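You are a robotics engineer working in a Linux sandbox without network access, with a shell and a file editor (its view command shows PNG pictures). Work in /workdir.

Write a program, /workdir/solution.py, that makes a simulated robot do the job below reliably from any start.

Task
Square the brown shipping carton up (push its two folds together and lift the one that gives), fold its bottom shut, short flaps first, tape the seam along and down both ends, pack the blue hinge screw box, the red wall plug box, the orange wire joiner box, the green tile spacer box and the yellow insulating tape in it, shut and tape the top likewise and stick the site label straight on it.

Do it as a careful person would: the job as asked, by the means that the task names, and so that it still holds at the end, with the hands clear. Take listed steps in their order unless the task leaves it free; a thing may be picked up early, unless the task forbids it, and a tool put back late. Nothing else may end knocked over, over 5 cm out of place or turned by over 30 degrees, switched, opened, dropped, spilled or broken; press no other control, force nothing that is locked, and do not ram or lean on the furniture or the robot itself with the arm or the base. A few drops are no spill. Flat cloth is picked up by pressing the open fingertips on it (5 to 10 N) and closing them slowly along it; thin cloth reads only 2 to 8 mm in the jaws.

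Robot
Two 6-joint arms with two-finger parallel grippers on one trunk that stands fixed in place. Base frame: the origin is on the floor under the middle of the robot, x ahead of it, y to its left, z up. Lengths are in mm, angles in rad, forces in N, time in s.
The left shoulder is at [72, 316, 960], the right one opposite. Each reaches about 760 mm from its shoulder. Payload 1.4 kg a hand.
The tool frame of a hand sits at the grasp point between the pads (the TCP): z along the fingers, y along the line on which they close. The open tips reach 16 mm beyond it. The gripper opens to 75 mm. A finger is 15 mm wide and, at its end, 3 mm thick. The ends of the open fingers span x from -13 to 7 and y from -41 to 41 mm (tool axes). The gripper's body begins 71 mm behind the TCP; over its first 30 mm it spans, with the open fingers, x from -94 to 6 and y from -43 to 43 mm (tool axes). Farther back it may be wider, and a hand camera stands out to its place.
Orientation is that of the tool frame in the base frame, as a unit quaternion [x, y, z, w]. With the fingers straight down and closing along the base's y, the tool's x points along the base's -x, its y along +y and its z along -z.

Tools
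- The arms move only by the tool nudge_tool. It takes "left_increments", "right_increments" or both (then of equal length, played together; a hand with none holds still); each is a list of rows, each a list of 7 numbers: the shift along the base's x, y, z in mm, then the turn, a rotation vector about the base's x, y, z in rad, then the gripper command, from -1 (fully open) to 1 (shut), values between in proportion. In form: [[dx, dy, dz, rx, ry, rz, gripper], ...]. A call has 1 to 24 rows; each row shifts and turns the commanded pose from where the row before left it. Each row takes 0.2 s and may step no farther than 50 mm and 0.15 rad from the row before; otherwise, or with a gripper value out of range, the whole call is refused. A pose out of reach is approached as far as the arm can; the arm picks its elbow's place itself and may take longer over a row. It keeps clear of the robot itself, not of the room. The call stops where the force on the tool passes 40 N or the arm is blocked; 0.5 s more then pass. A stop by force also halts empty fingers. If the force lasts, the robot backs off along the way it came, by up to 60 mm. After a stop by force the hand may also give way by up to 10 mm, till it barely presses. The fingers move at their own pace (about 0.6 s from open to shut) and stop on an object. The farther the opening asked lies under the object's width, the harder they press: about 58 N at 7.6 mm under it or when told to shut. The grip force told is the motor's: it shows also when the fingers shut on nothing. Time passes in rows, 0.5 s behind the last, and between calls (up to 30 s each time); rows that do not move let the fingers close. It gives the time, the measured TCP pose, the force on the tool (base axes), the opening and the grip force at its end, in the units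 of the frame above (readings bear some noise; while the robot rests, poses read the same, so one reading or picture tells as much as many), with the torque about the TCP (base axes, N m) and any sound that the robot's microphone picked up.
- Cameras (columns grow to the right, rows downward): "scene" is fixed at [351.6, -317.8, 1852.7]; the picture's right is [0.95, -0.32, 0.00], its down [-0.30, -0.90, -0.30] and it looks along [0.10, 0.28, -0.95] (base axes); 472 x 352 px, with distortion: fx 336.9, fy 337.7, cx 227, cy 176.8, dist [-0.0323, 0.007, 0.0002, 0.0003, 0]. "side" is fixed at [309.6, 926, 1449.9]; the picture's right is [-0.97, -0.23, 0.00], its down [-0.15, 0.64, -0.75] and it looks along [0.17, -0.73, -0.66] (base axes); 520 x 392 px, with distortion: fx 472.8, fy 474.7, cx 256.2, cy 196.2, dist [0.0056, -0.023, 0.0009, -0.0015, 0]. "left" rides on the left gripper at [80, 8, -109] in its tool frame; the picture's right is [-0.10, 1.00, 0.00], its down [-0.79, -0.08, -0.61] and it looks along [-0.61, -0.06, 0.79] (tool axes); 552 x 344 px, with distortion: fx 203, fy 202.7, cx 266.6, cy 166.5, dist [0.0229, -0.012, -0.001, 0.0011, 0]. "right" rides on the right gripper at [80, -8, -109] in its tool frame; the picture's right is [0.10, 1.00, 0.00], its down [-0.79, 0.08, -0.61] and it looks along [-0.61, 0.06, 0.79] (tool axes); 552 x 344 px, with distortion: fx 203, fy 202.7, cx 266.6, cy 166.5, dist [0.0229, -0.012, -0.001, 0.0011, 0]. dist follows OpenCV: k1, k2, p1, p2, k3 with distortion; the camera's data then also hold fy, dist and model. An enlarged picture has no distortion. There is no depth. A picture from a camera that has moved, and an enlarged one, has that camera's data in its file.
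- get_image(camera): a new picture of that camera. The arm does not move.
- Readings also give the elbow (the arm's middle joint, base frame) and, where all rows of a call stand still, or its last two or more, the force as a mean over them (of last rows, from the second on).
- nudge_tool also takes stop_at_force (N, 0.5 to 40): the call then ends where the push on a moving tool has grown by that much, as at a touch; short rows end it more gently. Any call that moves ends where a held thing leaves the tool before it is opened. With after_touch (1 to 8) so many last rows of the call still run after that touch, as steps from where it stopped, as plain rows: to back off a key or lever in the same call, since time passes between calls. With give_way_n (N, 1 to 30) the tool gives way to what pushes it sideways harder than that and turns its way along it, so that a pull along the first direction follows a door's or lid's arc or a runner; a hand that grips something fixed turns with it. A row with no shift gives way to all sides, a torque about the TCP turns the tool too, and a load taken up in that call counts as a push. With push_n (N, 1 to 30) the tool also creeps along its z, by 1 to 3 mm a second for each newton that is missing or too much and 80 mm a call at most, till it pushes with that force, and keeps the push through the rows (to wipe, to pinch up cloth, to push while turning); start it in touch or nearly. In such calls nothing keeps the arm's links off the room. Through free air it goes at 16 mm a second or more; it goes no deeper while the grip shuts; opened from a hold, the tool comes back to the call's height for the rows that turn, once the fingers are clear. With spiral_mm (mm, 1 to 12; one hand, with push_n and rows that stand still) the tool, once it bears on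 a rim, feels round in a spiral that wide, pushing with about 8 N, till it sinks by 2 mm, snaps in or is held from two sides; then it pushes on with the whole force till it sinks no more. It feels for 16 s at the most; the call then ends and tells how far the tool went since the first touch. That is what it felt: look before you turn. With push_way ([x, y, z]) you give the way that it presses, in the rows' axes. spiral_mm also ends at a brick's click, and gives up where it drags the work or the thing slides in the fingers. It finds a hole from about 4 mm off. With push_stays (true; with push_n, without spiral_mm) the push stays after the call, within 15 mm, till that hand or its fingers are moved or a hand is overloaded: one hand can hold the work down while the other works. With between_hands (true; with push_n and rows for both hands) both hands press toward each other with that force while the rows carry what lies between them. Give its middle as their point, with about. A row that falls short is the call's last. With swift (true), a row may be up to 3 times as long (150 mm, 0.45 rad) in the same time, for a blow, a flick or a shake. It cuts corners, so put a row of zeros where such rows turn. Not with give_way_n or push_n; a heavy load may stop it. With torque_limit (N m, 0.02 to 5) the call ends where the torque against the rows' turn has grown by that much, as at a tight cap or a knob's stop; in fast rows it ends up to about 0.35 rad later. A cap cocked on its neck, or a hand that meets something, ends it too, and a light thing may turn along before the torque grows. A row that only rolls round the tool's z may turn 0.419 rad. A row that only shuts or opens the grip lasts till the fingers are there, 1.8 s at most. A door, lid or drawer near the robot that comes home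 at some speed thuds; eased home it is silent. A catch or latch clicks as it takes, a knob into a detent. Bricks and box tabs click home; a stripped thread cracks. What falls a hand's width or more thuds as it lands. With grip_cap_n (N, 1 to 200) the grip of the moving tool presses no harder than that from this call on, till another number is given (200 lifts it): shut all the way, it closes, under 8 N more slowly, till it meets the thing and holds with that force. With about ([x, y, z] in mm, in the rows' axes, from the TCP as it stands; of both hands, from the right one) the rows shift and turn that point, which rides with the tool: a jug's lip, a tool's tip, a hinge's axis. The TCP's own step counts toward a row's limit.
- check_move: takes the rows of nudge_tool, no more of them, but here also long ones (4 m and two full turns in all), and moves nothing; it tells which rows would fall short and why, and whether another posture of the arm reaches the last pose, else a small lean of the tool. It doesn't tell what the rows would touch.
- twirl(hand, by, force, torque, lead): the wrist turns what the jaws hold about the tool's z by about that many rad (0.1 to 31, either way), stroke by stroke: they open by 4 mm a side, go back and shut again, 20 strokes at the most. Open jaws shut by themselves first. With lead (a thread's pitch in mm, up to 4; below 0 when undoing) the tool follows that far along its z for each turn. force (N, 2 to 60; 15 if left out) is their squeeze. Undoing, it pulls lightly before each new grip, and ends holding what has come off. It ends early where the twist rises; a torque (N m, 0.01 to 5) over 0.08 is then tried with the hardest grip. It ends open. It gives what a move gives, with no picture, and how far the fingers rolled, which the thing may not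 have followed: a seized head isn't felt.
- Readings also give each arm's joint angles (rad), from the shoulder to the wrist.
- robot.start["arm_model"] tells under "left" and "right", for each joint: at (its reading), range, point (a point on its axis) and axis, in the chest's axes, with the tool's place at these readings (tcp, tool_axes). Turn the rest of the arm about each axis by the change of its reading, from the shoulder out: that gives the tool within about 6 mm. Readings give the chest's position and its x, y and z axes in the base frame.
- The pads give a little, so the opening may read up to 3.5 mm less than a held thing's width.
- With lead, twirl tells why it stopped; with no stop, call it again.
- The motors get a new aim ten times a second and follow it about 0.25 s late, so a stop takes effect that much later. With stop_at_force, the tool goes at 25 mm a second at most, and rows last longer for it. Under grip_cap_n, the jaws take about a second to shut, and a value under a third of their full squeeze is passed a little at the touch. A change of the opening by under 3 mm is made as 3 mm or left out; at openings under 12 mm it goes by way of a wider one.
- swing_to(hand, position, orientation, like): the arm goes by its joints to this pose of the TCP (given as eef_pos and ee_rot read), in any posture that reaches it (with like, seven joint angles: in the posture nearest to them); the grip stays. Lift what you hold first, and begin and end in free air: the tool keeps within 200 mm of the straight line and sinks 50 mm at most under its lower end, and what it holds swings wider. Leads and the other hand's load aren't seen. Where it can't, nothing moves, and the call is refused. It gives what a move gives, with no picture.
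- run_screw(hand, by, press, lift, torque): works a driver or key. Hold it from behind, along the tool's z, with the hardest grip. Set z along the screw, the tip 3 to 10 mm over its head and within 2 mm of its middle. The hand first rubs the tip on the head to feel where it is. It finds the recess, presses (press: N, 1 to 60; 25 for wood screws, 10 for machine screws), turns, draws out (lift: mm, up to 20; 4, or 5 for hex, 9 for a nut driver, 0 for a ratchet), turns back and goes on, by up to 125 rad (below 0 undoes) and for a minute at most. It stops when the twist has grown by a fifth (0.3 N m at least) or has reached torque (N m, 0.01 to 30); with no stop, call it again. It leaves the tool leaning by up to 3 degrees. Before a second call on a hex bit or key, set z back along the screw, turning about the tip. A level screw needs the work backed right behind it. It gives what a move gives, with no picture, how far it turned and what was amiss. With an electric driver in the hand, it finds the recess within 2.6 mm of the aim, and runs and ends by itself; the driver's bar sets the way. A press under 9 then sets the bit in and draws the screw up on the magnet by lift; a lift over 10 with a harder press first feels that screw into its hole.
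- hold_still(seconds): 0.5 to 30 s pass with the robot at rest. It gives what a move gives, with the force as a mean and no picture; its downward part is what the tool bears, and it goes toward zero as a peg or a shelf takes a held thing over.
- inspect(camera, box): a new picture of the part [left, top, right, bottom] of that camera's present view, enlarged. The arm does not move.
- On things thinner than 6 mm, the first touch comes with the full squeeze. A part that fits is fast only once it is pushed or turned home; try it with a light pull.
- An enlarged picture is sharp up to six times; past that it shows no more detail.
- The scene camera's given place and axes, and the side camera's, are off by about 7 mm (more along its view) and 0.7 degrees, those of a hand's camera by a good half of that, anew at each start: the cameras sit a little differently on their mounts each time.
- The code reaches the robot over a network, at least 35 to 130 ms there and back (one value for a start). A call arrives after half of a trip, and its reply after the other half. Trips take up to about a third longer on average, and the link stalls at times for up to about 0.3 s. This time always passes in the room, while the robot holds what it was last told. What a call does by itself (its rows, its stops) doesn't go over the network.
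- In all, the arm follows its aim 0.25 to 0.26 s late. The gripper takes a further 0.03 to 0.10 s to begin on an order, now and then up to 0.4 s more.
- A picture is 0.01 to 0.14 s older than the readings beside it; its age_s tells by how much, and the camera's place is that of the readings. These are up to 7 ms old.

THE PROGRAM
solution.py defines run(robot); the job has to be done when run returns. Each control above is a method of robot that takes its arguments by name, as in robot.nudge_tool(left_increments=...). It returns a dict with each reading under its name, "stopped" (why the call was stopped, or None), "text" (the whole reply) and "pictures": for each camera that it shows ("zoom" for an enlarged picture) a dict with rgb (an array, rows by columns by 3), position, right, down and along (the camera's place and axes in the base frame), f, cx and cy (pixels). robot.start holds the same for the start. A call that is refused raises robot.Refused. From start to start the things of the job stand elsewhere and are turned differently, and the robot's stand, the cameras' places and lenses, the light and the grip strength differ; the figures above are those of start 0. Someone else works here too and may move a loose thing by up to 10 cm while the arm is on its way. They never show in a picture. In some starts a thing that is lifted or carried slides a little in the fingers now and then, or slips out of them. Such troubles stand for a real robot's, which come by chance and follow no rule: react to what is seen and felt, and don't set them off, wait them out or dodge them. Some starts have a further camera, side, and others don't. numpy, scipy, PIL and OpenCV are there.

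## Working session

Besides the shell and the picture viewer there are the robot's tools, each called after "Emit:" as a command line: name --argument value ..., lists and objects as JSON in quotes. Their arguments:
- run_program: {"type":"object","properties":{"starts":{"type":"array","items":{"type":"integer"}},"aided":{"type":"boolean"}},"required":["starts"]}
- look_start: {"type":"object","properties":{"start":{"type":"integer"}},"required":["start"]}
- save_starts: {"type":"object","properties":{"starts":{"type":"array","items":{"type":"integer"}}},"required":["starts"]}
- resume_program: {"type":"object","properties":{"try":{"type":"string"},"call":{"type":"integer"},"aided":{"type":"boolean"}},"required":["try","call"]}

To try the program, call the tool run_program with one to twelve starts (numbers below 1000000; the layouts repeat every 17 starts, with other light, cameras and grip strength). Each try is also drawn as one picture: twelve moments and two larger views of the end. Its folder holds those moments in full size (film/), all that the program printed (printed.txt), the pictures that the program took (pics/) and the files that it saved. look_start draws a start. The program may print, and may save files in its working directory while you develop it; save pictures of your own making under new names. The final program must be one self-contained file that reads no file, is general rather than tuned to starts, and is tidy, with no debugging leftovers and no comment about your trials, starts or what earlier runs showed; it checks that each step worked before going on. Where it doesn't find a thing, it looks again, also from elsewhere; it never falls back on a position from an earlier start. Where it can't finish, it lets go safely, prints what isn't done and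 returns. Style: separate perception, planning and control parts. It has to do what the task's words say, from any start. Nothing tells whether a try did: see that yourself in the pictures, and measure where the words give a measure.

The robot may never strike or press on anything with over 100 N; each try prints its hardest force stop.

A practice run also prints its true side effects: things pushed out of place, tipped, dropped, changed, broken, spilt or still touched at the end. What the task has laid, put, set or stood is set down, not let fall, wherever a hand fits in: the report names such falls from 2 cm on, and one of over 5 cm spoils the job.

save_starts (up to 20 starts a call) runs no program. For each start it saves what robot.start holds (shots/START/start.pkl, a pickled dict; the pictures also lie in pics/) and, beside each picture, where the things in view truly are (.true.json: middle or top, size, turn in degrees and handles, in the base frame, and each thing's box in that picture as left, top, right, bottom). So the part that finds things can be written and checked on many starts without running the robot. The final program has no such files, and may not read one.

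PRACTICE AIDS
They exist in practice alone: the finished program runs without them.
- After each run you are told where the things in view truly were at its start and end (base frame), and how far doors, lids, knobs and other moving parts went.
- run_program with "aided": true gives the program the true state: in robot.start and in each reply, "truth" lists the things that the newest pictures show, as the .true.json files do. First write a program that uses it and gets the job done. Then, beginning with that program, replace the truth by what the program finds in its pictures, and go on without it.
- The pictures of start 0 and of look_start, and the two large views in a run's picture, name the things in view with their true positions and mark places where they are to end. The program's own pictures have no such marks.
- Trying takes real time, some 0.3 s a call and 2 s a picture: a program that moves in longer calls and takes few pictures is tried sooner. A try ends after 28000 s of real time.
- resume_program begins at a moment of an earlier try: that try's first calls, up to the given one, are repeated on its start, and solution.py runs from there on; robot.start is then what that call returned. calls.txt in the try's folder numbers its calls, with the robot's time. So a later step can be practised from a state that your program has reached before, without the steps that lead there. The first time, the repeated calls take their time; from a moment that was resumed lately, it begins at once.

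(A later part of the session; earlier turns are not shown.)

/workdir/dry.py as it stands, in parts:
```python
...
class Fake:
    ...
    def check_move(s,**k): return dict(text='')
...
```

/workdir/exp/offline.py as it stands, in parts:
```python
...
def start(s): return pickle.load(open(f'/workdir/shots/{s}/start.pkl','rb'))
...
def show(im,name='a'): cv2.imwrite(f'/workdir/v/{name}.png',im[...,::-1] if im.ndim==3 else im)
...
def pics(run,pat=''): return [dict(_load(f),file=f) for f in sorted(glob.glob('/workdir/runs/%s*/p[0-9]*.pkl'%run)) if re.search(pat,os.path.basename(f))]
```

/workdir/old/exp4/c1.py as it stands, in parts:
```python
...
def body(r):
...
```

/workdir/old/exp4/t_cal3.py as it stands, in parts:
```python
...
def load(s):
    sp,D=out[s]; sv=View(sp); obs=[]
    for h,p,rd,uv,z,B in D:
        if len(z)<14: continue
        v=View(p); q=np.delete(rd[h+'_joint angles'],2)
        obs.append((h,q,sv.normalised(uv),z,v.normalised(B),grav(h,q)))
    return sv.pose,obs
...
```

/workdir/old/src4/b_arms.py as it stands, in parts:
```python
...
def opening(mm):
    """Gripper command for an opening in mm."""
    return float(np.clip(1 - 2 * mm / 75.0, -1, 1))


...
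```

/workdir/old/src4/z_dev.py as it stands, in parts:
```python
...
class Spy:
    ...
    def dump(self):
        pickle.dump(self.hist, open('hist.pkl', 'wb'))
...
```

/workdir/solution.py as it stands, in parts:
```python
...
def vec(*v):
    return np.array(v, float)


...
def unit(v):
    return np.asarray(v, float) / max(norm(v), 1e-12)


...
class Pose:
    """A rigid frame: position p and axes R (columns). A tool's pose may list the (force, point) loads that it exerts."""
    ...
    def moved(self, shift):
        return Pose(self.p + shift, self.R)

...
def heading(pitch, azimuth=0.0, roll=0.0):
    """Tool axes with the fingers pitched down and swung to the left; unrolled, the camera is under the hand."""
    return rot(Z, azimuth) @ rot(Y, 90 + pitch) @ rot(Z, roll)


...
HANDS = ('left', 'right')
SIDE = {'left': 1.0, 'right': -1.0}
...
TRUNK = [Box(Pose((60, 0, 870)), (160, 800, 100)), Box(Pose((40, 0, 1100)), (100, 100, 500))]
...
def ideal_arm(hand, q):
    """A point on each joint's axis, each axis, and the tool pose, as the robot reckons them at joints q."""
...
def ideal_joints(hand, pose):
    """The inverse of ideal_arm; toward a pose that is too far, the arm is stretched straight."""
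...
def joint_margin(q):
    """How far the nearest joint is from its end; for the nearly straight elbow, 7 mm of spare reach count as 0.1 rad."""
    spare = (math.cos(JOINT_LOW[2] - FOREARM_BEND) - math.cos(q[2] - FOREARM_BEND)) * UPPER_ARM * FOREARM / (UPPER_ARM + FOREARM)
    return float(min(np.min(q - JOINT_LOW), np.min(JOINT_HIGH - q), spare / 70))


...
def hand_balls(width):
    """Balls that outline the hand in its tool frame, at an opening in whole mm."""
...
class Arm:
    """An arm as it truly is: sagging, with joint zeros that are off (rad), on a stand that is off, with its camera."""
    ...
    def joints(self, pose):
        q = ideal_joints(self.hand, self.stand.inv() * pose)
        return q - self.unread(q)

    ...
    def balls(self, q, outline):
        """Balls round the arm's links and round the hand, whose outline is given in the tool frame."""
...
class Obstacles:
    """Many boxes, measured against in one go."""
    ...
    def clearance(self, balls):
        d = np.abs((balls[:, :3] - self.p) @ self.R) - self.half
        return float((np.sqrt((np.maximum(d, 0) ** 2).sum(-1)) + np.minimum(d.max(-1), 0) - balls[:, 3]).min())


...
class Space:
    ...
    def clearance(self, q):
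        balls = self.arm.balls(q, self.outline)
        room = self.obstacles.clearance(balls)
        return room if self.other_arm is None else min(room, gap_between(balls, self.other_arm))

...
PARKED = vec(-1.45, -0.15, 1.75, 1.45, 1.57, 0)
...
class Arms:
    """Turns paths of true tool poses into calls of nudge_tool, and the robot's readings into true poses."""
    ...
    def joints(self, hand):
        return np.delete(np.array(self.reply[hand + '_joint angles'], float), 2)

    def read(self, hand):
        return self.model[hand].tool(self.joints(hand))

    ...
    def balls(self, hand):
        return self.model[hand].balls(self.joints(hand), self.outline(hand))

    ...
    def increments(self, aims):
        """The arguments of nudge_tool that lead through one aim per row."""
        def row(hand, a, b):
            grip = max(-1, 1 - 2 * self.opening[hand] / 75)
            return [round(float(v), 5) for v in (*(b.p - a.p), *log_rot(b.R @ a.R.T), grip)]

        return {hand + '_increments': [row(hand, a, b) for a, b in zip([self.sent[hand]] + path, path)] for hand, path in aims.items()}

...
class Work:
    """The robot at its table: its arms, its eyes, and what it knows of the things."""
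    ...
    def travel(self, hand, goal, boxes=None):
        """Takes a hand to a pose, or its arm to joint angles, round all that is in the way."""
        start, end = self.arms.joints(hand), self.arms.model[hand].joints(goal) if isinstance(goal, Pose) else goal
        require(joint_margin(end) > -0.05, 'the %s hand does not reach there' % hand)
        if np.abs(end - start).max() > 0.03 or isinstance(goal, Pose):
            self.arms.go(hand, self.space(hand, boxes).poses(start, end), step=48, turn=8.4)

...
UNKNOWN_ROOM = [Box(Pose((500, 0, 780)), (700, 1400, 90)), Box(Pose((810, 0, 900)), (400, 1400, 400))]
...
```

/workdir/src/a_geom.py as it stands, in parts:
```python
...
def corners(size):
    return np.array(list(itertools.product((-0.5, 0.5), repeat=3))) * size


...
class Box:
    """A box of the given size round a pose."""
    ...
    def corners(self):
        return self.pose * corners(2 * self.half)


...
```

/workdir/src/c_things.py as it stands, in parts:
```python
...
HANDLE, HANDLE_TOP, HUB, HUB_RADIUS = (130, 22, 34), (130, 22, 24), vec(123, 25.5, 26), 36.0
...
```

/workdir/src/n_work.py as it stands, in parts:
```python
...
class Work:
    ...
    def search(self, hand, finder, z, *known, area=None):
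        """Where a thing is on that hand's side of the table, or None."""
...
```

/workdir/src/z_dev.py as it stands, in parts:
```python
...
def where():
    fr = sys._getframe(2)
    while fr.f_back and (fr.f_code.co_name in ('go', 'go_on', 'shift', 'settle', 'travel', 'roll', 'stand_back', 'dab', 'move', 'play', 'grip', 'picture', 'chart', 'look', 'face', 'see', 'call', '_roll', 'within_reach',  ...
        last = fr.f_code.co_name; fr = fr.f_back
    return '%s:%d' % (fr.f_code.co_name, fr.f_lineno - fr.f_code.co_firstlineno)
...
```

```bash
cd /workdir && cat > exp/g20.py <<'E'

def run(robot):
    import pickle
    arms = Arms(robot); rng = np.random.default_rng(5); out = []
    w = Work(robot)
    for hand in HANDS: w.travel(hand, PARKED, UNKNOWN_ROOM)
    arms = w.arms; trunk = Obstacles(TRUNK)
    for hand in HANDS:
        w.travel(hand, vec(0, 0.2, 1.5, 0.9, 1.57, 0), UNKNOWN_ROOM)
        arm = Arm(hand); arm.stand = Pose(); arm.unread = lambda q: 0 * q
        q0 = arms.joints(hand); n = 0
        while n < 350:
            R = heading(rng.uniform(5, 105), rng.uniform(-120, 120), rng.uniform(-130, 130))
            a = Pose((rng.uniform(330, 420), SIDE[hand] * rng.uniform(-100, 600), rng.uniform(755, 900) if rng.random() < .8 else rng.uniform(900, 1150)), R)
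            way = unit(vec(-1, rng.normal() * .3, rng.normal() * .2))
            P = [a.moved(10 * i * way) for i in range(19)]; Q = [ideal_joints(hand, p) for p in P]
            k = next((i for i, q in enumerate(Q) if joint_margin(q) < 0.05), 19)
            if k < 4: continue
            C = [trunk.clearance(arm.balls(q, hand_balls(75))) for q in Q[:k]]
            if C[0] < 35 or min(C) > 25: continue
            lead = [ideal_arm(hand, q0 + (Q[0] - q0) * t)[2] for t in (.2, .4, .6, .8)]
            if min(trunk.clearance(arm.balls(q0 + (Q[0] - q0) * t, hand_balls(75))) for t in (.2, .4, .6, .8)) < 35: continue
            n += 1; width = 75 if n % 2 else 0; arms.opening[hand] = width
            try: t = robot.check_move(**arms.increments({hand: lead + P[:k]}))['text']
            except robot.Refused as e: t = 'REFUSED ' + str(e)
            out.append((hand, width, np.array(Q[:k]), t))
        arms.opening[hand] = 75
        w.travel(hand, PARKED, UNKNOWN_ROOM)
    pickle.dump(out, open('body.pkl', 'wb'))
    print(out[0][3][:600])
E
cat src/[a-y]_*.py exp/g20.py > solution.py && cat > /tmp/t.py <<'E'
exec(open('/workdir/exp/offline.py').read())
import time
t=time.time()
trunk=Obstacles(TRUNK); rng=np.random.default_rng(1); hand='left'; arm=Arm(hand); n=0;m=0
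while n<10:
    m+=1
    R = heading(rng.uniform(5, 105), rng.uniform(-120, 120), rng.uniform(-130, 130))
    a = Pose((rng.uniform(330, 420), SIDE[hand] * rng.uniform(-100, 600), rng.uniform(755, 900)), R)
    P = [a.moved(-10 * i * X) for i in range(19)]; Q = [ideal_joints(hand, p) for p in P]
    k = next((i for i, q in enumerate(Q) if joint_margin(q) < 0.05), 19)
    if k<4: continue
    C = [trunk.clearance(arm.balls(q, hand_balls(75))) for q in Q[:k]]
    if C[0] < 35 or min(C) > 25: continue
    n+=1
print(m,time.time()-t)
E
python3 /tmp/t.py; python3 -m py_compile solution.py
```

```text
22 0.0896608829498291
```

Emit:
run_program --starts '[39]' --aided true

```text
start 39: the program ran to its end; ended at 94 s after 712 calls; force stops 0; side effects: none; picture: runs/082_start39/film.png
truly, at the start (base frame, mm): brown shipping carton middle [370.0, 0.0, 742.0], turned -90.0 degrees; blue hinge screw box middle [293.0, 357.0, 759.0], turned 36.0 degrees; brown shipping carton inside top [325.0, 0.0, 828.0], turned -90.0 degrees; red wall plug box middle [255.0, 186.0, 760.0], turned 117.0 degrees; orange wire joiner box middle [459.0, 380.0, 758.0], turned -22.0 degrees; green tile spacer box middle [366.0, 179.0, 757.0], turned -135.0 degrees; yellow insulating tape middle [540.0, 229.0, 749.0], turned -3.0 degrees; site label middle [290.0, -515.0, 815.0], turned -90.0 degrees; brown shipping carton front bottom flap middle [276.0, 0.0, 742.0], turned to 0.0 degrees (shut 90.0, open 0.0); brown shipping carton left bottom flap middle [280.0, 35.0, 749.0], turned to 0.0 degrees (shut 90.0, open 0.0); brown shipping carton left wall middle [370.0, 35.0, 749.0], turned to 2.0 degrees (shut 90.0, open 0.0); brown shipping carton back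 bottom flap middle [276.0, -170.0, 752.0], turned to 0.0 degrees (shut 90.0, open 0.0); brown shipping carton back wall middle [370.0, -170.0, 752.0], turned to 178.0 degrees (shut 90.0, open 0.0); brown shipping carton right bottom flap middle [280.0, -205.0, 745.0], turned to -0.0 degrees (shut 90.0, open 0.0); brown shipping carton left top flap middle [460.0, 35.0, 749.0], turned to 0.0 degrees (shut 90.0, open 0.0); brown shipping carton front top flap middle [464.0, 0.0, 742.0], turned to 0.0 degrees (shut 90.0, open 0.0)
truly, at the end (base frame, mm): brown shipping carton middle [370.0, 0.0, 742.0], turned -90.0 degrees; blue hinge screw box middle [293.0, 357.0, 759.0], turned 36.0 degrees; brown shipping carton inside top [325.0, 0.0, 828.0], turned -90.0 degrees; red wall plug box middle [255.0, 186.0, 760.0], turned 117.0 degrees; orange wire joiner box middle [459.0, 380.0, 758.0], turned -22.0 degrees; green tile spacer box middle [366.0, 179.0, 757.0], turned -135.0 degrees; yellow insulating tape middle [540.0, 229.0, 749.0], turned -3.0 degrees; site label middle [290.0, -515.0, 815.0], turned -90.0 degrees; label feeder middle [316.0, -515.0, 777.0], turned -90.0 degrees; red tape gun middle [394.0, -391.0, 769.0], turned 2.0 degrees
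truly, parts that move: brown shipping carton front bottom flap turns from 90 (shut) to 0 (open) degrees: 0 at the start, 0 to 0 on the way, 0 at the end; brown shipping carton left bottom flap turns from 90 (shut) to 0 (open) degrees: 0 at the start, 0 to 0 on the way, 0 at the end; brown shipping carton left wall turns from 90 (shut) to 0 (open) degrees: 2 at the start, 2 to 2 on the way, 2 at the end; brown shipping carton back bottom flap turns from 90 (shut) to 0 (open) degrees: 0 at the start, 0 to 0 on the way, 0 at the end; brown shipping carton back wall turns from 90 (shut) to 0 (open) degrees: 178 at the start, 178 to 178 on the way, 178 at the end; brown shipping carton right bottom flap turns from 90 (shut) to 0 (open) degrees: -0 at the start, -0 to -0 on the way, -0 at the end; brown shipping carton left top flap turns from 90 (shut) to 0 (open) degrees: 0 at the start, 0 to 0 on the way, 0 at the end; brown shipping carton front top flap turns from 90 (shut) to 0 (open) degrees: 0 at the start, 0 to 0 on the way, 0 at the end
left hand would fall short: row 23 (row 23: the arm would meet the robot's body; short by 10.0 mm and 0.0 rad; no clear posture reaches the last pose from here; it does with the tool turned by [-0.262, -0.017, -0.017] rad about the base axes)
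```

```bash
cd /workdir && cat > exp/t40.py <<'E'
exec(open('/workdir/exp/offline.py').read())
D=pickle.load(open('runs/082_start39/body.pkl','rb'))
import collections
kinds=collections.Counter(); B=[]; FREE=[]
for hand,width,Q,t in D:
    m=re.search(r'\(row (\d+): ([^;]*); short by ([\d.]+) mm and ([\d.]+) rad',t)
    kinds[m.group(2) if m else t[:40]]+=1
    if not m:
        if 'REFUSED' not in t: FREE.append((hand,width,Q[-1]))
        continue
    i=int(m.group(1))-5
    if i>0 and 'body' in m.group(2): B.append((hand,width,Q[i-1]+(Q[i]-Q[i-1])*max(0,1-float(m.group(3))/10)))
print(kinds,len(B),len(FREE))
pickle.dump((B,FREE),open('exp/body.pkl','wb'))
def mk(h):
    a=Arm(h); a.stand=Pose(); a.unread=lambda q:0*q; return a
A={h:mk(h) for h in HANDS}
rows=[]
for hand,width,q in B:
    balls=A[hand].balls(q,hand_balls(75)); nh=len(hand_balls(75))
    c=np.array([[Obstacles([t]).clearance(b[None]) for b in balls] for t in TRUNK]); k,j=np.unravel_index(c.argmin(),c.shape)
    b=balls[j]; rows.append((c.min(),k,j if j<nh else 1000+j-nh,*b,width))
rows=np.array(rows)
print(np.percentile(rows[:,0],[0,5,25,50,75,95,100]))
for j in np.unique(rows[:,2]):
    r=rows[rows[:,2]==j]; print(int(j),hand_balls(75)[int(j)] if j<1000 else '',len(r),np.percentile(r[:,0],[0,50,100]),'z',np.percentile(r[:,5],[0,100]))
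E
python3 exp/t40.py
```

```text
Counter({"the arm would meet the robot's body": 406, 'every row is in reach': 294}) 406 294
[-56.4 -40.7  -6.7  10.2  18.9  26.3  63.2]
19 [  4.  -59.9 -51.8   1.5] 2 [-0.3  5.4 11.1] z [921.2 925.1]
20 [  4.  -62.5 -60.    1.5] 13 [17.2 20.7 35.7] z [860.7 926.2]
32 [-60.  -39.  -46.4   1.5] 1 [10.1 10.1 10.1] z [929.6 929.6]
45 [-33.8 -57.8 -46.8   1.5] 1 [0.8 0.8 0.8] z [915.1 915.1]
48 [  4.  -62.5 -62.    1.5] 17 [ 2.4 18.2 24. ] z [841.6 912.6]
49 [ -4.4 -62.5 -62.4   1.5] 1 [28.4 28.4 28.4] z [853.2 853.2]
50 [-12.7 -62.5 -62.7   1.5] 1 [18.2 18.2 18.2] z [886.6 886.6]
52 [-29.5 -62.5 -63.5   1.5] 1 [39.1 39.1 39.1] z [857.4 857.4]
54 [-46.2 -62.5 -64.2   1.5] 1 [35. 35. 35.] z [835.5 835.5]
55 [-54.5 -62.5 -64.5   1.5] 1 [31.3 31.3 31.3] z [821.4 821.4]
57 [-71.3 -62.5 -65.3   1.5] 1 [-2.3 -2.3 -2.3] z [913.8 913.8]
59 [-88.  -62.5 -66.    1.5] 17 [-11.   20.5  28.4] z [823.7 916.3]
66 [ 4.  39.  14.   1.5] 1 [26.6 26.6 26.6] z [844. 844.]
80 [  4.   46.8 -10.7   1.5] 1 [-18.2 -18.2 -18.2] z [901.4 901.4]
81 [  4.   49.4 -18.9   1.5] 2 [-21.5  12.9  47.2] z [899.8 927.4]
83 [  4.   54.7 -35.3   1.5] 2 [-7.3 19.7 46.7] z [897.7 912.1]
85 [  4.   59.9 -51.8   1.5] 4 [-14.2  -3.7  21. ] z [903.8 922.6]
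86 [  4.   62.5 -60.    1.5] 10 [ 4.  20.2 25.6] z [838.3 919.6]
100 [-74.   39.  -56.2   1.5] 1 [-15.3 -15.3 -15.3] z [905. 905.]
109 [-27.6  53.1 -31.6   1.5] 1 [-19.7 -19.7 -19.7] z [901.8 901.8]
111 [-33.8  57.8 -46.8   1.5] 1 [-10. -10. -10.] z [911.5 911.5]
113 [-40.   62.5 -62.    1.5] 1 [3.4 3.4 3.4] z [922.9 922.9]
114 [  4.   62.5 -62.    1.5] 13 [-15.6  22.8  32.6] z [798.2 914.4]
116 [-12.7  62.5 -62.7   1.5] 1 [39.1 39.1 39.1] z [841.7 841.7]
122 [-62.9  62.5 -64.9   1.5] 2 [-11.7  -9.9  -8.1] z [908.1 913.4]
124 [-79.6  62.5 -65.6   1.5] 1 [3.4 3.4 3.4] z [918.4 918.4]
125 [-88.   62.5 -66.    1.5] 29 [-24.1  14.5  27.4] z [809.  907.4]
126 [ -4.  33. -84.  12.] 2 [ 8.7 12.4 16.2] z [904.8 922.9]
138 [ -44.    0. -110.   33.] 2 [3.2 3.8 4.4] z [937.4 948. ]
150 [  88.   -8. -124.   20.] 119 [-55.9   8.5  63.2] z [ 784.5 1003.2]
151 [  88.    8. -124.   20.] 104 [-56.4   8.5  41.3] z [ 783.7 1010.2]
1000  1 [21.2 21.2 21.2] z [987.2 987.2]
1006  1 [1.2 1.2 1.2] z [1099.3 1099.3]
1007  2 [20.8 23.1 25.4] z [1160.1 1165.2]
1008  2 [2.6 2.7 2.8] z [1159.5 1190.9]
1009  2 [-3.6  9.5 22.6] z [1185.2 1195.1]
1010  1 [-12.2 -12.2 -12.2] z [1189.6 1189.6]
1011  2 [-0.9  8.3 17.6] z [1161.8 1188.9]
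1012  3 [-2.8 20.1 22.8] z [1116.2 1162. ]
1013  1 [17.9 17.9 17.9] z [1147.4 1147.4]
1014  2 [-27.3 -13.5   0.4] z [1078.6 1136.5]
1015  2 [-33.8 -11.2  11.4] z [1090.7 1103.5]
1016  15 [-40.8   3.1  16.7] z [ 863.3 1096.6]
1017  9 [-52.    2.4  11.7] z [ 873.5 1100.2]
1027  3 [-21.3  17.4  19.1] z [893.  943.3]
1028  6 [-8.8  4.4 26.8] z [799.3 961.9]
```

```bash
cd /workdir && cat > exp/t41.py <<'E'
exec(open('/workdir/exp/offline.py').read())
B,FREE=pickle.load(open('exp/body.pkl','rb'))
def mk(h):
    a=Arm(h); a.stand=Pose(); a.unread=lambda q:0*q; return a
A={h:mk(h) for h in HANDS}
im=np.full((700,1500,3),255,np.uint8)
def P1(x,z): return (int((x+50)*1.2),int((1280-z)*1.2))
def P2(y,x): return (int(450+(y+700)*.72),int(650-(x)*1.6))
for t in TRUNK:
    c=t.corners(); lo,hi=c.min(0),c.max(0)
    cv2.rectangle(im,P1(lo[0],lo[2]),P1(hi[0],hi[2]),(0,0,0),1); cv2.rectangle(im,P2(lo[1],lo[0]),P2(hi[1],hi[0]),(0,0,0),1)
T=Obstacles(TRUNK)
for hand,width,q in B:
    balls=A[hand].balls(q,hand_balls(75)); nh=len(hand_balls(75))
    c=np.array([T.clearance(b[None]) for b in balls]); j=c.argmin(); b=balls[j]
    col=(255,0,0) if j<126 else (0,160,0) if j<nh else (0,0,255)
    cv2.circle(im,P1(b[0]-b[3],b[2]),3,col,-1 if abs(b[1])<380 else 1); cv2.circle(im,P2(b[1],b[0]-b[3]),3,col,-1 if b[2]<930 else 1)
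show(im)
E
rm -f v/a.png; python3 exp/t41.py; python3 - <<'E'
import pickle
s=pickle.load(open('/workdir/shots/0/start.pkl','rb'))
print(s.keys()); print(s['arm_model']['left'])
E
```

```text
dict_keys(['stopped', 'text', 'time_s', 'left_eef_pos', 'left_ee_rot', 'left_wrist_force', 'left_torque', 'left_grip_width', 'left_grip_force', 'left_joint angles', 'left_elbow', 'right_eef_pos', 'right_ee_rot', 'right_wrist_force', 'right_torque', 'right_grip_width', 'right_grip_force', 'right_joint angles', 'right_elbow', 'chest position', 'chest axes', 'pictures', 'arm_model'])
{'at': [-0.92363, 0.38537, 0.0, 1.44391, 1.30498, 1.58336, -0.92153], 'range': [[-2.58309, 3.01942], [-1.53589, 2.05949], [0.0, 0.0], [0.03491, 3.05433], [-1.53589, 1.53589], [0.03491, 3.10669], [-2.05949, 2.05949]], 'point': [[60.0, 300.0, -40.9], [72.1, 315.9, 0.0], [72.1, 315.9, 0.0], [131.9, 395.1, 244.6], [284.0, 596.3, 240.0], [308.1, 628.3, 166.3], [284.1, 597.2, 130.7]], 'axis': [[0.0, 0.0, -1.0], [-0.7978, 0.6029, 0.0], [0.0, 0.0, 0.0], [-0.7978, 0.6029, 0.0], [-0.7978, 0.6029, 0.0], [0.6029, 0.7978, 0.0072], [0.0058, -0.0133, 0.9999]], 'slides': [False, False, False, False, False, False, False], 'tcp': [239.3, 598.9, 0.0], 'tool_axes': [[-1.0, -0.0022, 0.0058], [-0.0021, 0.9999, 0.0133], [-0.0058, 0.0133, -0.9999]]}
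```

View /workdir/v/a.png

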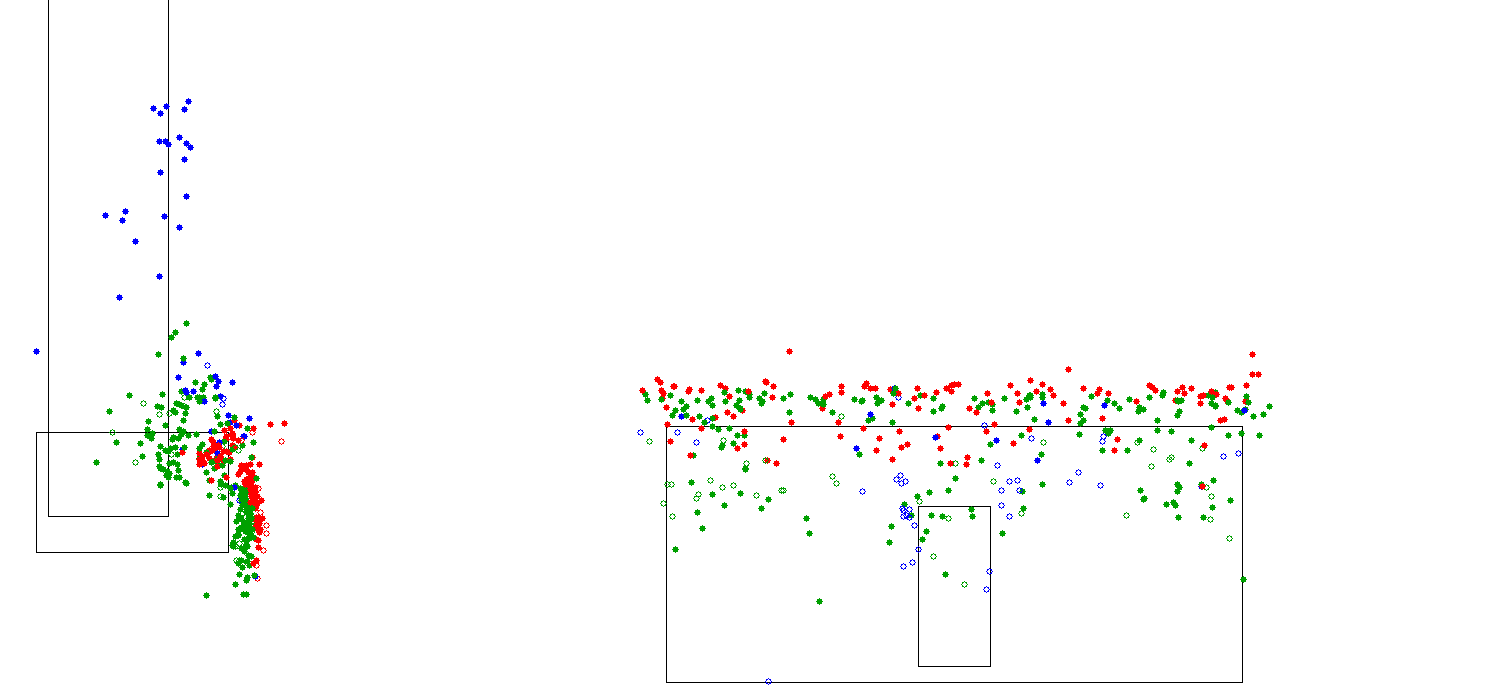

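```bash
cd /workdir && cat > exp/t42.py <<'E'
exec(open('/workdir/exp/offline.py').read())
from scipy.optimize import least_squares
B,FREE=pickle.load(open('exp/body.pkl','rb'))
def mk(h):
    a=Arm(h); a.stand=Pose(); a.unread=lambda q:0*q; return a
A={h:mk(h) for h in HANDS}; nh=len(hand_balls(75))
BB=[A[h].balls(q,hand_balls(75)) for h,_,q in B]; FB=[A[h].balls(q,hand_balls(75)) for h,_,q in FREE]
def span(lo,hi): return Box(Pose((vec(*lo)+hi)/2),vec(*hi)-lo)
def boxes(x):
    return [span((-20,-x[3],x[2]),(x[0],x[3],x[1])), span((-10,-x[5],850),(x[4],x[5],1350))]+[span((0,s*300-x[7],850),(x[6],s*300+x[7],x[8])) for s in (-1,1)]
def cl(x,balls):
    O=Obstacles(boxes(x)); b=balls.copy(); b[nh-2:nh,3]-=x[10]; b[nh:,3]-=x[11]; return O.clearance(b)-x[9]
def res(x): return np.array([cl(x,b) for b in BB]+[min(0,cl(x,b)) for b in FB])
x=vec(140,860,820,400,70,30,100,40,930,22,8,10)
r=least_squares(res,x,loss='soft_l1',f_scale=3,diff_step=1e-2,max_nfev=25); print(r.x); e=r.fun[:len(BB)]
print(np.percentile(e,[0,1,5,25,50,75,95,99,100]),np.percentile(r.fun[len(BB):],[0,1,5]))
for i in np.argsort(-e)[:8]:
    h,_,q=B[i]; print(h,'%.0f'%e[i],q,ideal_arm(h,q)[2].p)
E
python3 exp/t42.py
```

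```text
[ 175.2  872.7  789.9  443.4  -39.6 1235.4  116.7   55.9 1017.3  -11.     9.4   43.8]
[-20.8 -12.3  -7.5  -1.7   0.1   2.    7.1  20.   24.4] [-17.3  -9.4  -0.5]
left 24 [-0.1  0.   2.5  0.8  1.6  0.2] [209.8 309.  830.9]
left 23 [ 0.  -0.1  2.5  0.6  1.5  0. ] [243.5 284.8 838.3]
left 23 [-0.3 -0.1  2.5  0.7  1.6  0.2] [219.9 340.2 835.6]
left 22 [-0.6  1.   2.6 -1.3  2.2 -1.3] [239.8 585.1 728.5]
right 20 [-0.2  0.1  2.5  0.7  0.5 -0.2] [ 231.  -181.8  892.3]
left 17 [0.4 0.2 2.5 0.7 2.  0. ] [211.6 310.9 822.2]
right 17 [ 0.4 -0.1  2.5  0.7  1.9 -0.1] [ 232.2 -295.1  845.7]
right 16 [-0.7 -0.2  2.7  0.9  0.7 -1.2] [ 205.1 -301.7  864.3]
```

```bash
cd /workdir && cat > exp/t42.py <<'E'
exec(open('/workdir/exp/offline.py').read())
from scipy.optimize import least_squares
B,FREE=pickle.load(open('exp/body.pkl','rb'))
def mk(h):
    a=Arm(h); a.stand=Pose(); a.unread=lambda q:0*q; return a
A={h:mk(h) for h in HANDS}; nh=len(hand_balls(75))
BB=[A[h].balls(q,hand_balls(75)) for h,_,q in B]; FB=[A[h].balls(q,hand_balls(75)) for h,_,q in FREE]
def span(lo,hi): return Box(Pose((vec(*lo)+hi)/2),vec(*hi)-lo)
def boxes(x):
    return [span((-20,-x[3],x[2]),(x[0],x[3],x[1])), span((-10,-x[5],850),(x[4],x[5],1350))]+[span((0,s*300-x[7],850),(x[6],s*300+x[7],x[8])) for s in (-1,1)]
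def cl(x,balls): return Obstacles(boxes(x)).clearance(balls[:-0 or None])
def res(x):
    e=np.array([cl(x,b) for b in BB]); return np.concatenate([np.where(e>0,4*e,e*.5),[.5*min(0,cl(x,b)) for b in FB]])
x=vec(163,885,800,425,90,50,125,60,960)
r=minimize(lambda x:np.abs(res(x)).sum(),x,method='Powell',bounds=[(v-40,v+40) for v in x],options=dict(maxfev=250,xtol=1)); x=r.x; print(x)
e=np.array([cl(x,b) for b in BB])
print(np.percentile(e,[0,1,5,25,50,75,95,99,100]),np.percentile([cl(x,b) for b in FB],[0,1,5,25]))
for i in np.argsort(-e)[:8]:
    h,_,q=B[i]; print(h,'%.0f'%e[i],q,ideal_arm(h,q)[2].p)
for i in np.argsort(e)[:12]:
    h,_,q=B[i]; O=Obstacles(boxes(x)); c=[O.clearance(b[None]) for b in BB[i]]; j=np.argmin(c); print(h,'%.0f'%e[i],j-nh,BB[i][j],int(np.argmin([Obstacles([k]).clearance(BB[i]) for k in boxes(x)])))
E
python3 exp/t42.py
```

```text
[164.6 863.6 802.5 436.6  50.7  10.6 114.9  40.4 983.1]
[-44.8 -31.  -19.6  -9.7  -3.1  -0.5   2.1   5.8   9.7] [-52.  -36.3 -18.6  -2. ]
left 10 [-0.4  0.1  2.5  0.7  1.6  1.7] [240.3 318.8 801.4]
right 7 [-0.6  0.1  2.5  0.6  1.5  1.8] [ 271.1 -396.7  806.3]
right 7 [ 1.1  0.3  2.2  0.4  1.5 -1.3] [253.4  -5.1 824.5]
right 7 [ 0.2 -0.3  2.4  1.1  1.6 -0. ] [ 203.  -275.5  909.3]
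left 6 [-0.1  0.   2.5  0.8  1.6  0.2] [209.8 309.  830.9]
left 6 [-0.3 -0.1  2.5  0.7  1.6  0.2] [219.9 340.2 835.6]
right 5 [ 0.4 -0.3  2.7  0.7  1.6 -1.7] [ 230.8 -280.7  829.9]
left 5 [-0.2 -0.1  2.7  0.6  1.6  1.5] [235.8 287.5 808.7]
left -45 0 [ 19.5 262.3 984.4  46. ] 3
right -41 0 [  26.4 -257.3  987.2   46. ] 2
right -36 0 [   8.3 -301.8  993.5   46. ] 2
left -32 -2 [102.6 311.5 897.5  20. ] 3
right -31 0 [  43.1 -347.5  996.2   46. ] 2
left -29 0 [  22.1  270.5 1000.5   46. ] 3
right -27 0 [  13.  -304.9 1001.9   46. ] 2
right -27 -1 [  95.5 -333.5  914.8   20. ] 2
right -26 -1 [ 108.7 -267.6  883.4   20. ] 2
right -25 -2 [ 110.1 -318.8  881.7   20. ] 2
left -25 -2 [110.2 307.4 903.7  20. ] 3
left -25 -2 [110.3 284.4 906.4  20. ] 3
```

```bash
cd /workdir && cp -r src bak/src_081 && cat rep.py && grep -n "class Box" -A14 src/a_geom.py && grep -n "TRUNK" src/*.py dry.py | cut -c1-140; cat dry.py | head -70
```

```text
"""helpers for editing the sources"""
import re
def sub(f,a,b,n=1):
    p='/workdir/src/'+f; s=open(p).read(); assert s.count(a)>=1,('missing',a); assert n==0 or s.count(a)==n,('count',s.count(a),a); open(p,'w').write(s.replace(a,b))
def fn(f,name,new):
    """replaces a top-level function or class"""
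    p='/workdir/src/'+f; s=open(p).read(); m=re.search(r'^(def|class) %s\b.*?(?=^\n\n\S|\Z)'%name,s,re.S|re.M); assert m,name
    new=new.strip('\n'); open(p,'w').write(s[:m.start()]+(new+'\n'+s[m.end():] if new else s[m.end():].lstrip('\n')))
def meth(f,name,new):
    p='/workdir/src/'+f; s=open(p).read(); ms=list(re.finditer(r'^    def %s\(.*?(?=^\n    def |^\n    @|^\n\n\S|\Z)'%name,s,re.S|re.M)); assert len(ms)==1,name; m=ms[0]
    new=new.strip('\n'); open(p,'w').write(s[:m.start()]+(new+'\n'+s[m.end():] if new else s[m.end()+1:]))
152:class Box:
153-    """A box of the given size round a pose."""
154-
155-    def __init__(self, pose, size):
156-        self.pose, self.half = pose, np.array(size, float) / 2
157-
158-    def corners(self):
159-        return self.pose * corners(2 * self.half)
160-
161-
162-def beads(a, b, radius, gap):
163-    """Balls (x, y, z, radius) along a line."""
164-    a, b = np.asarray(a, float), np.asarray(b, float)
165-    t = np.linspace(0, 1, max(2, math.ceil(norm(b - a) / gap) + 1))[:, None]
166-    return np.column_stack([a + t * (b - a), np.full(len(t), float(radius))])
src/b_robot.py:17:TRUNK = [Box(Pose((60, 0, 870)), (160, 800, 100)), Box(Pose((40, 0, 1100)), (100, 100, 500))]
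src/j_route.py:32:        self.obstacles = Obstacles(list(boxes) + TRUNK + [TABLE])
dry.py:66:    others=Obstacles(W.room.boxes(without=('carton',*inside)+(('gun',) if 'gun' in where else ())+((CUR,) if CUR else ()))+TRUNK);
#!/usr/bin/env python3
"""dry.py [layouts] [-v] [-s first last] [-e seed]: kinematic dry run of the whole job with perfect sight"""
import sys,glob,pickle,time,traceback
for f in sorted(glob.glob('/workdir/src/[a-y]_*.py')): exec(compile(open(f).read(),f,'exec'))
np.set_printoptions(precision=0,suppress=True,linewidth=200)
LAY=pickle.load(open('/workdir/old/lay.pkl','rb')); V='-v' in sys.argv
def opt(k,n): 
    if k not in sys.argv: return None
    i=sys.argv.index(k); v=sys.argv[i+1:i+1+n]; del sys.argv[i:i+1+n]; return v
RANGE=opt('-s',2); SEED=opt('-e',1); EXTRA=opt('-x',1); MODELS=opt('-m',1)
def get(L,word):
    for k,v in L.items():
        if word in k and v is not None and len(v): return np.array(v if np.ndim(v)==1 else v[0],float)
def furnish(room,n):
    L=LAY[n]; c=get(L,'carton'); room.carton=Carton(c[0],c[1],c[2]+90,True,FLAT,UP,UP)
    for g in GOODS: v=get(L,g.name); room.goods[g]=level_pose(v[0],v[1],TABLE_Z+g.size[2]/2,v[2])
    v=get(L,'gun'); v=vec(c[0]+24,c[1]-391,2) if v is None else v; room.gun=level_pose(v[0],v[1],GUN_Z,v[2])*Pose((-90,-17,0))
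    v=get(L,'label'); room.feeder=level_pose(v[0],v[1],LABEL_Z,v[2]+90)
    v=get(L,'board'); room.board=level_pose(v[0],v[1],TABLE_Z,v[2])
class Fake:
    def __init__(s):
        s.P={h:ideal_arm(h,PARKED)[2] for h in HANDS}; s.W={h:75 for h in HANDS}; s.t=0; s.n=0; s.start=s.reply(); s.notes=[]
        s.start['pictures']=pickle.load(open('/workdir/shots/8/start.pkl','rb'))['pictures']
    def reply(s):
        r=dict(stopped=None,text='',time_s=s.t)
        for h in HANDS:
            q=ideal_joints(h,s.P[h]); r[h+'_eef_pos']=s.P[h].p; r[h+'_ee_rot']=Rotation.from_matrix(s.P[h].R).as_quat(); r[h+'_joint angles']=np.insert(q,2,0); r[h+'_grip_width']=s.W[h]
        return r
    def check_move(s,**k): return dict(text='')
    def hold_still(s,seconds): s.t+=seconds; return s.reply()
    def nudge_tool(s,**k):
        s.n+=1
        for h in HANDS:
            for row in k.get(h+'_increments',[]):
                assert norm(row[:3])<=50 and norm(row[3:6])<=0.15,row
                s.P[h]=Pose(s.P[h].p+row[:3],exp_rot(row[3:6])@s.P[h].R); s.W[h]=(1-row[6])*37.5; n=len(k[h+'_increments'])
        s.t+=0.5+0.2*n; return s.reply()
def require(c,why):
    if not c and ('no free' in why or 'no way' in why): raise Trouble(why)
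FOUND={}
def find_gun(ch): return Sighting(W.room.gun,0)
def find_goods(ch,goods): return Sighting(W.room.goods[goods],0) if goods in W.room.goods else NOT_SEEN
def find_label(ch): return Sighting(W.room.feeder,0)
Chart=lambda *a,**k:None
STEPS[-1]=STEPS[-1]._replace(done=lambda w:False)
def shows_tape(v,K,cells): return True
def shows_goods(*a): return True
TAPED=set(); ACTED=[False]
Eyes.held_gun=lambda s:GUN_HELD
Eyes.picture=lambda *a,**k:None
Eyes.chart=lambda *a,**k:None
Eyes.carton=lambda s,g:g[0]
Eyes.survey=lambda s:None
_width=Arms.width
Arms.width=lambda s,h: 22 if h=='right' and getattr(s,'load',{}).get(h) and s.load[h].weight else _width(s,h)
_rec=Work.recover
def rec(s): NOTES.append('RECOVER '+str(sys.exc_info()[1])); _rec(s)
Work.recover=rec
_move=Arms.move
def move(s,goals,**k):
    fr=sys._getframe(1)
    while fr.f_code.co_name in('go','go_on','shift','settle','travel','roll','stand_back','dab'): tr=fr.f_code.co_name; fr=fr.f_back
    where='%s:%d'%(fr.f_code.co_name,fr.f_lineno-fr.f_code.co_firstlineno); before=dict(s.goal); _move(s,goals,**k); out=[]
    G={h:g if isinstance(g,list) else [g] for h,g in goals.items()}; worst=collections.defaultdict(lambda:999)
    inside=[]
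    others=Obstacles(W.room.boxes(without=('carton',*inside)+(('gun',) if 'gun' in where else ())+((CUR,) if CUR else ()))+TRUNK); tab=Obstacles([TABLE]); car=Obstacles(W.room.carton.boxes())
    for i in range(max(map(len,G.values()))):
        B={}
        for h in HANDS:
            P=G[h][min(i,len(G[h])-1)] if h in G else s.goal[h]; q=s.model[h].joints(P); B[h]=s.model[h].balls(q,s.outline(h))
```

```bash
cd /workdir && grep -n "GUN\|CARRY\|PUSH\|INJ" runs/081_start41/log.txt | cut -c1-130 | sed -n 1,60p | awk '!s[$2 $3 $4 $5 $6 $7 $8 $9]++' | head -30; ls runs/081_start41/*.png; grep -n "THINGS" runs/081_start41/log.txt | cut -c1-250; python3 - <<'E'
exec(open('/workdir/exp/offline.py').read())
p=pics('081_start41','p07[5-9]._sight')[0]; print(p['room'].feeder.p,p['room'].feeder.yaw,p['truth']['red tape gun'], HUB)
E
```

```text
125:   GUN seen (409 -368 769) -5 r0 true (401 -368 769) yaw -5.0 tilt 0 fresh
179:   GUN seen (412 -376 769) -4 r0 true (406 -377 769) yaw -5.0 tilt 0 fresh
343:   GUN seen (411 -377 769) -4 r0 true (406 -377 769) yaw -5.0 tilt 0 fresh
375:   INJECTED SLIP
377:   GUN dropped (414 -485 838) yaw 39.0 tilt 28 fresh
391:   GUN seen (445 -509 769) 55 r0 true (414 -485 838) yaw 39.0 tilt 28 fresh
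395:   CARRY (35 0 4) 62.0 roll 0 -> (409 -368 769) -5 0
404:   GUN seen (435 -494 769) 48 r0 true (414 -485 838) yaw 39.0 tilt 28 fresh
416:   GUN seen (447 -502 769) 53 r0 true (414 -485 838) yaw 39.0 tilt 28 fresh
431:   GUN seen (443 -494 769) 50 r0 true (418 -479 835) yaw 38.0 tilt 26 fresh
434:   CARRY (35 -0 4) 62.0 roll 0 -> (409 -368 769) -5 0
445:   GUN seen (436 -486 769) 48 r0 true (419 -478 834) yaw 38.0 tilt 26 fresh
472:   GUN seen (443 -493 769) 49 r0 true (419 -478 834) yaw 38.0 tilt 26 fresh
487:   GUN seen (447 -498 769) 52 r0 true (420 -476 833) yaw 38.0 tilt 26 fresh
502:   GUN seen (455 -488 769) 50 r0 true (426 -470 830) yaw 37.0 tilt 25 fresh
516:   GUN seen (449 -480 769) 48 r0 true (426 -469 830) yaw 37.0 tilt 25 fresh
519:   CARRY (18 0 4) 62.0 roll 0 -> (409 -368 769) -5 0
530:   GUN seen (458 -490 769) 51 r0 true (426 -469 830) yaw 37.0 tilt 24 fresh
545:   GUN seen (447 -478 769) 42 r0 true (432 -463 827) yaw 36.0 tilt 23 fresh
557:   GUN seen (456 -479 769) 48 r0 true (432 -463 827) yaw 36.0 tilt 23 fresh
573:   GUN seen (469 -485 769) 52 r0 true (432 -463 827) yaw 36.0 tilt 23 fresh
576:   CARRY (18 -0 4) 62.0 roll 0 -> (409 -368 769) -5 0
603:   GUN seen (438 -450 769) 39 r0 true (410 -429 817) yaw 28.0 tilt 20 fresh
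622:   GUN seen (409 -419 769) 21 r0 true (404 -422 769) yaw 20.0 tilt 0 fresh
642:   GUN seen (406 -371 769) -4 r0 true (400 -370 769) yaw -5.0 tilt 0 fresh
659:   GUN seen (407 -370 769) -5 r0 true (402 -369 769) yaw -6.0 tilt 0 fresh
696:   GUN seen (412 -375 769) -4 r0 true (406 -375 769) yaw -5.0 tilt 0 fresh
732:   GUN seen (413 -375 769) -4 r0 true (406 -375 769) yaw -5.0 tilt 0 fresh
runs/081_start41/film.png
runs/081_start41/s0720_dropped_scene.png
runs/081_start41/s1041_fail_side.png
23:   THINGS blu (6 2 0) -1, red (5 2 0) -1, ora (5 1 0) -1, gre (5 0 0) 0, yel (5 1 0) 25, gun (4 0 0) 0.1, label (-1 -0 0) -0.3 | carton L(466 19) y-17.5 s-88 (0 0 0 0) TRUE L(463 18) y-17.0 s-88 (0 0 0 -0) | board (708 -66 740)
[ 348.1 -523.1  815. ] -14.265976340168516 {'name': 'red tape gun', 'centre': [470.0, -418.0, 801.0], 'size': [307.0, 125.0, 58.0], 'yaw': 39.0, 'tilt': 28, 'foot_top_z': [703.0, 898.0], 'handles': [[414.0, -485.0, 838.0]], 'n': 756} [123.   25.5  26. ]
```

```bash
cd /workdir && sed -n '/^class Chart/,$p' src/d_camera.py; sed -n '/^def find_gun_by_hub/,/^def gun_colours/p' src/e_find.py; sed -n 1,22p src/e_find.py
```

```text
class Chart:
    """Pictures taken from one place, laid flat on a level: columns run along x and rows along y."""

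    def __init__(self, views, low, high, z, step=1.25):
        self.eye, self.low, self.z, self.step = views[0].pose.p, np.array(low, float), z, step
        x, y = np.meshgrid(np.arange(low[0], high[0], step), np.arange(low[1], high[1], step))
        self.points = np.dstack([x, y, np.full_like(x, z)])
        self.paint(views)

    def paint(self, views):
        self.rgb = np.zeros(self.points.shape, np.uint8)
        for view in views:
            colours, seen = view.sample(self.points)
            self.rgb[seen] = colours[seen]
        self.hsv = cv2.cvtColor(cv2.GaussianBlur(self.rgb, (0, 0), 0.8), cv2.COLOR_RGB2HSV).astype(np.int16)

    def coloured(self, low, high, saturation):
        hue = (self.hsv[..., 0] - low) % 180
        return (hue <= high - low) & (self.hsv[..., 1] >= saturation) & (self.hsv[..., 2] > 25)

    def patches(self, mask, least, close=3.0, thin=2.0):
        """Convex outlines (x, y) of the mask's patches of at least that area, the largest first."""
        mask = cv2.morphologyEx(mask.astype(np.uint8), cv2.MORPH_CLOSE, disc(close / self.step))
        cv2.drawContours(mask, cv2.findContours(mask, cv2.RETR_EXTERNAL, cv2.CHAIN_APPROX_SIMPLE)[0], -1, 1, cv2.FILLED)
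        mask = cv2.morphologyEx(mask, cv2.MORPH_OPEN, disc(thin / self.step))
        hulls = [cv2.convexHull(c) for c in cv2.findContours(mask, cv2.RETR_EXTERNAL, cv2.CHAIN_APPROX_SIMPLE)[0]]
        hulls = [(self.low + self.step * h[:, 0]).astype(np.float32) for h in hulls]
        return sorted((h for h in hulls if cv2.contourArea(h) >= least), key=cv2.contourArea, reverse=True)

    def shadow(self, points):
        """Where points in space show on the chart."""
        return self.eye[:2] + (points - self.eye)[..., :2] * ((self.z - self.eye[2]) / (points[..., 2:] - self.eye[2]))

    def fit(self, pairs, plane, yaws):
        """The pose, slid and turned in a plane, that lays each shape's outline on its patch, and the misfit in mm."""
        reach = [(patch @ DIRECTIONS.T).max(0) for _, patch in pairs]

        def place(x):
            return plane * level_pose(x[0], x[1], 0, x[2])

        def misfit(x):
            gaps = np.concatenate([(self.shadow(place(x) * shape) @ DIRECTIONS.T).max(0) - r for (shape, _), r in zip(pairs, reach)])
            return gaps - np.clip(np.median(gaps), -1.5, 1.5)

        x, y, _ = plane.inv() * (*pairs[0][1].mean(0), self.z)
        best = min((least_squares(misfit, [x, y, yaw], loss='cauchy') for yaw in yaws), key=lambda r: r.cost)
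        return place(best.x), float(np.sqrt(np.mean(best.fun ** 2)))

    def overlay(self, outlines, agreements):
        """Paints convex shapes in space, each in a numbered colour, over one another; sums how well the chart agrees, and how well it could."""
        shadows = [(self.shadow(points) - self.low) / self.step for _, points in outlines]
        low, high = np.clip([np.vstack(shadows).min(0), np.vstack(shadows).max(0) + 2], 0, self.rgb.shape[1::-1]).astype(int)
        painted = np.full((high - low)[::-1] + 1, 255, np.uint8)
        for (colour, _), shadow in zip(outlines, shadows):
            cv2.fillConvexPoly(painted, cv2.convexHull(np.round(16 * (shadow - low)).astype(np.int32)), colour, shift=4)
        spots = [agreement[low[1]:high[1], low[0]:high[0]][painted[:-1, :-1] == colour] for colour, agreement in enumerate(agreements)]
        return vec(*map(np.sum, spots)), vec(*map(len, spots))
def find_gun_by_hub(chart):
    """The gun that lies on its plate, by its red handle and its red hub, which may glare."""
    low, high, saturation = GUN_RED
    fits = []
    for share in (1, 0.7, 0.4):
        for handle, hub in itertools.permutations(chart.patches(chart.coloured(low, high, share * saturation), 1500, close=1.5)[:6], 2):
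            way = np.subtract(cv2.minAreaRect(hub)[0], cv2.minAreaRect(handle)[0])
            if 0.7 < norm(way) / norm(HUB[:2]) < 1.6:
                pairs = [(corners(HANDLE_TOP), handle), (ring(HUB, HUB_RADIUS), hub)]
                fits.append(chart.fit(pairs, Pose(GUN_Z * Z), [deg(math.atan2(way[1], way[0])) - 11]))
    return best_of(fits)


def gun_colours(chart):


# ======================================================================================
# PERCEPTION: things on the table, by their coloured outlines
# ======================================================================================
Sighting = collections.namedtuple('Sighting', 'pose misfit')
NOT_SEEN = Sighting(None, math.inf)
WELL_SEEN = 3.0  # misfit in mm up to which a sighting is trusted


def best_of(fits):
    return min((Sighting(*f) for f in fits), key=lambda s: s.misfit, default=NOT_SEEN)


def long_way(patch):
    _, (a, b), angle = cv2.minAreaRect(patch)
    return angle if a > b else angle + 90


def find_goods(chart, goods):
    """Tries the full colour and a paler one, for faces that glare."""
    (length, width, height), (low, high, saturation) = goods.size, goods.colour
```

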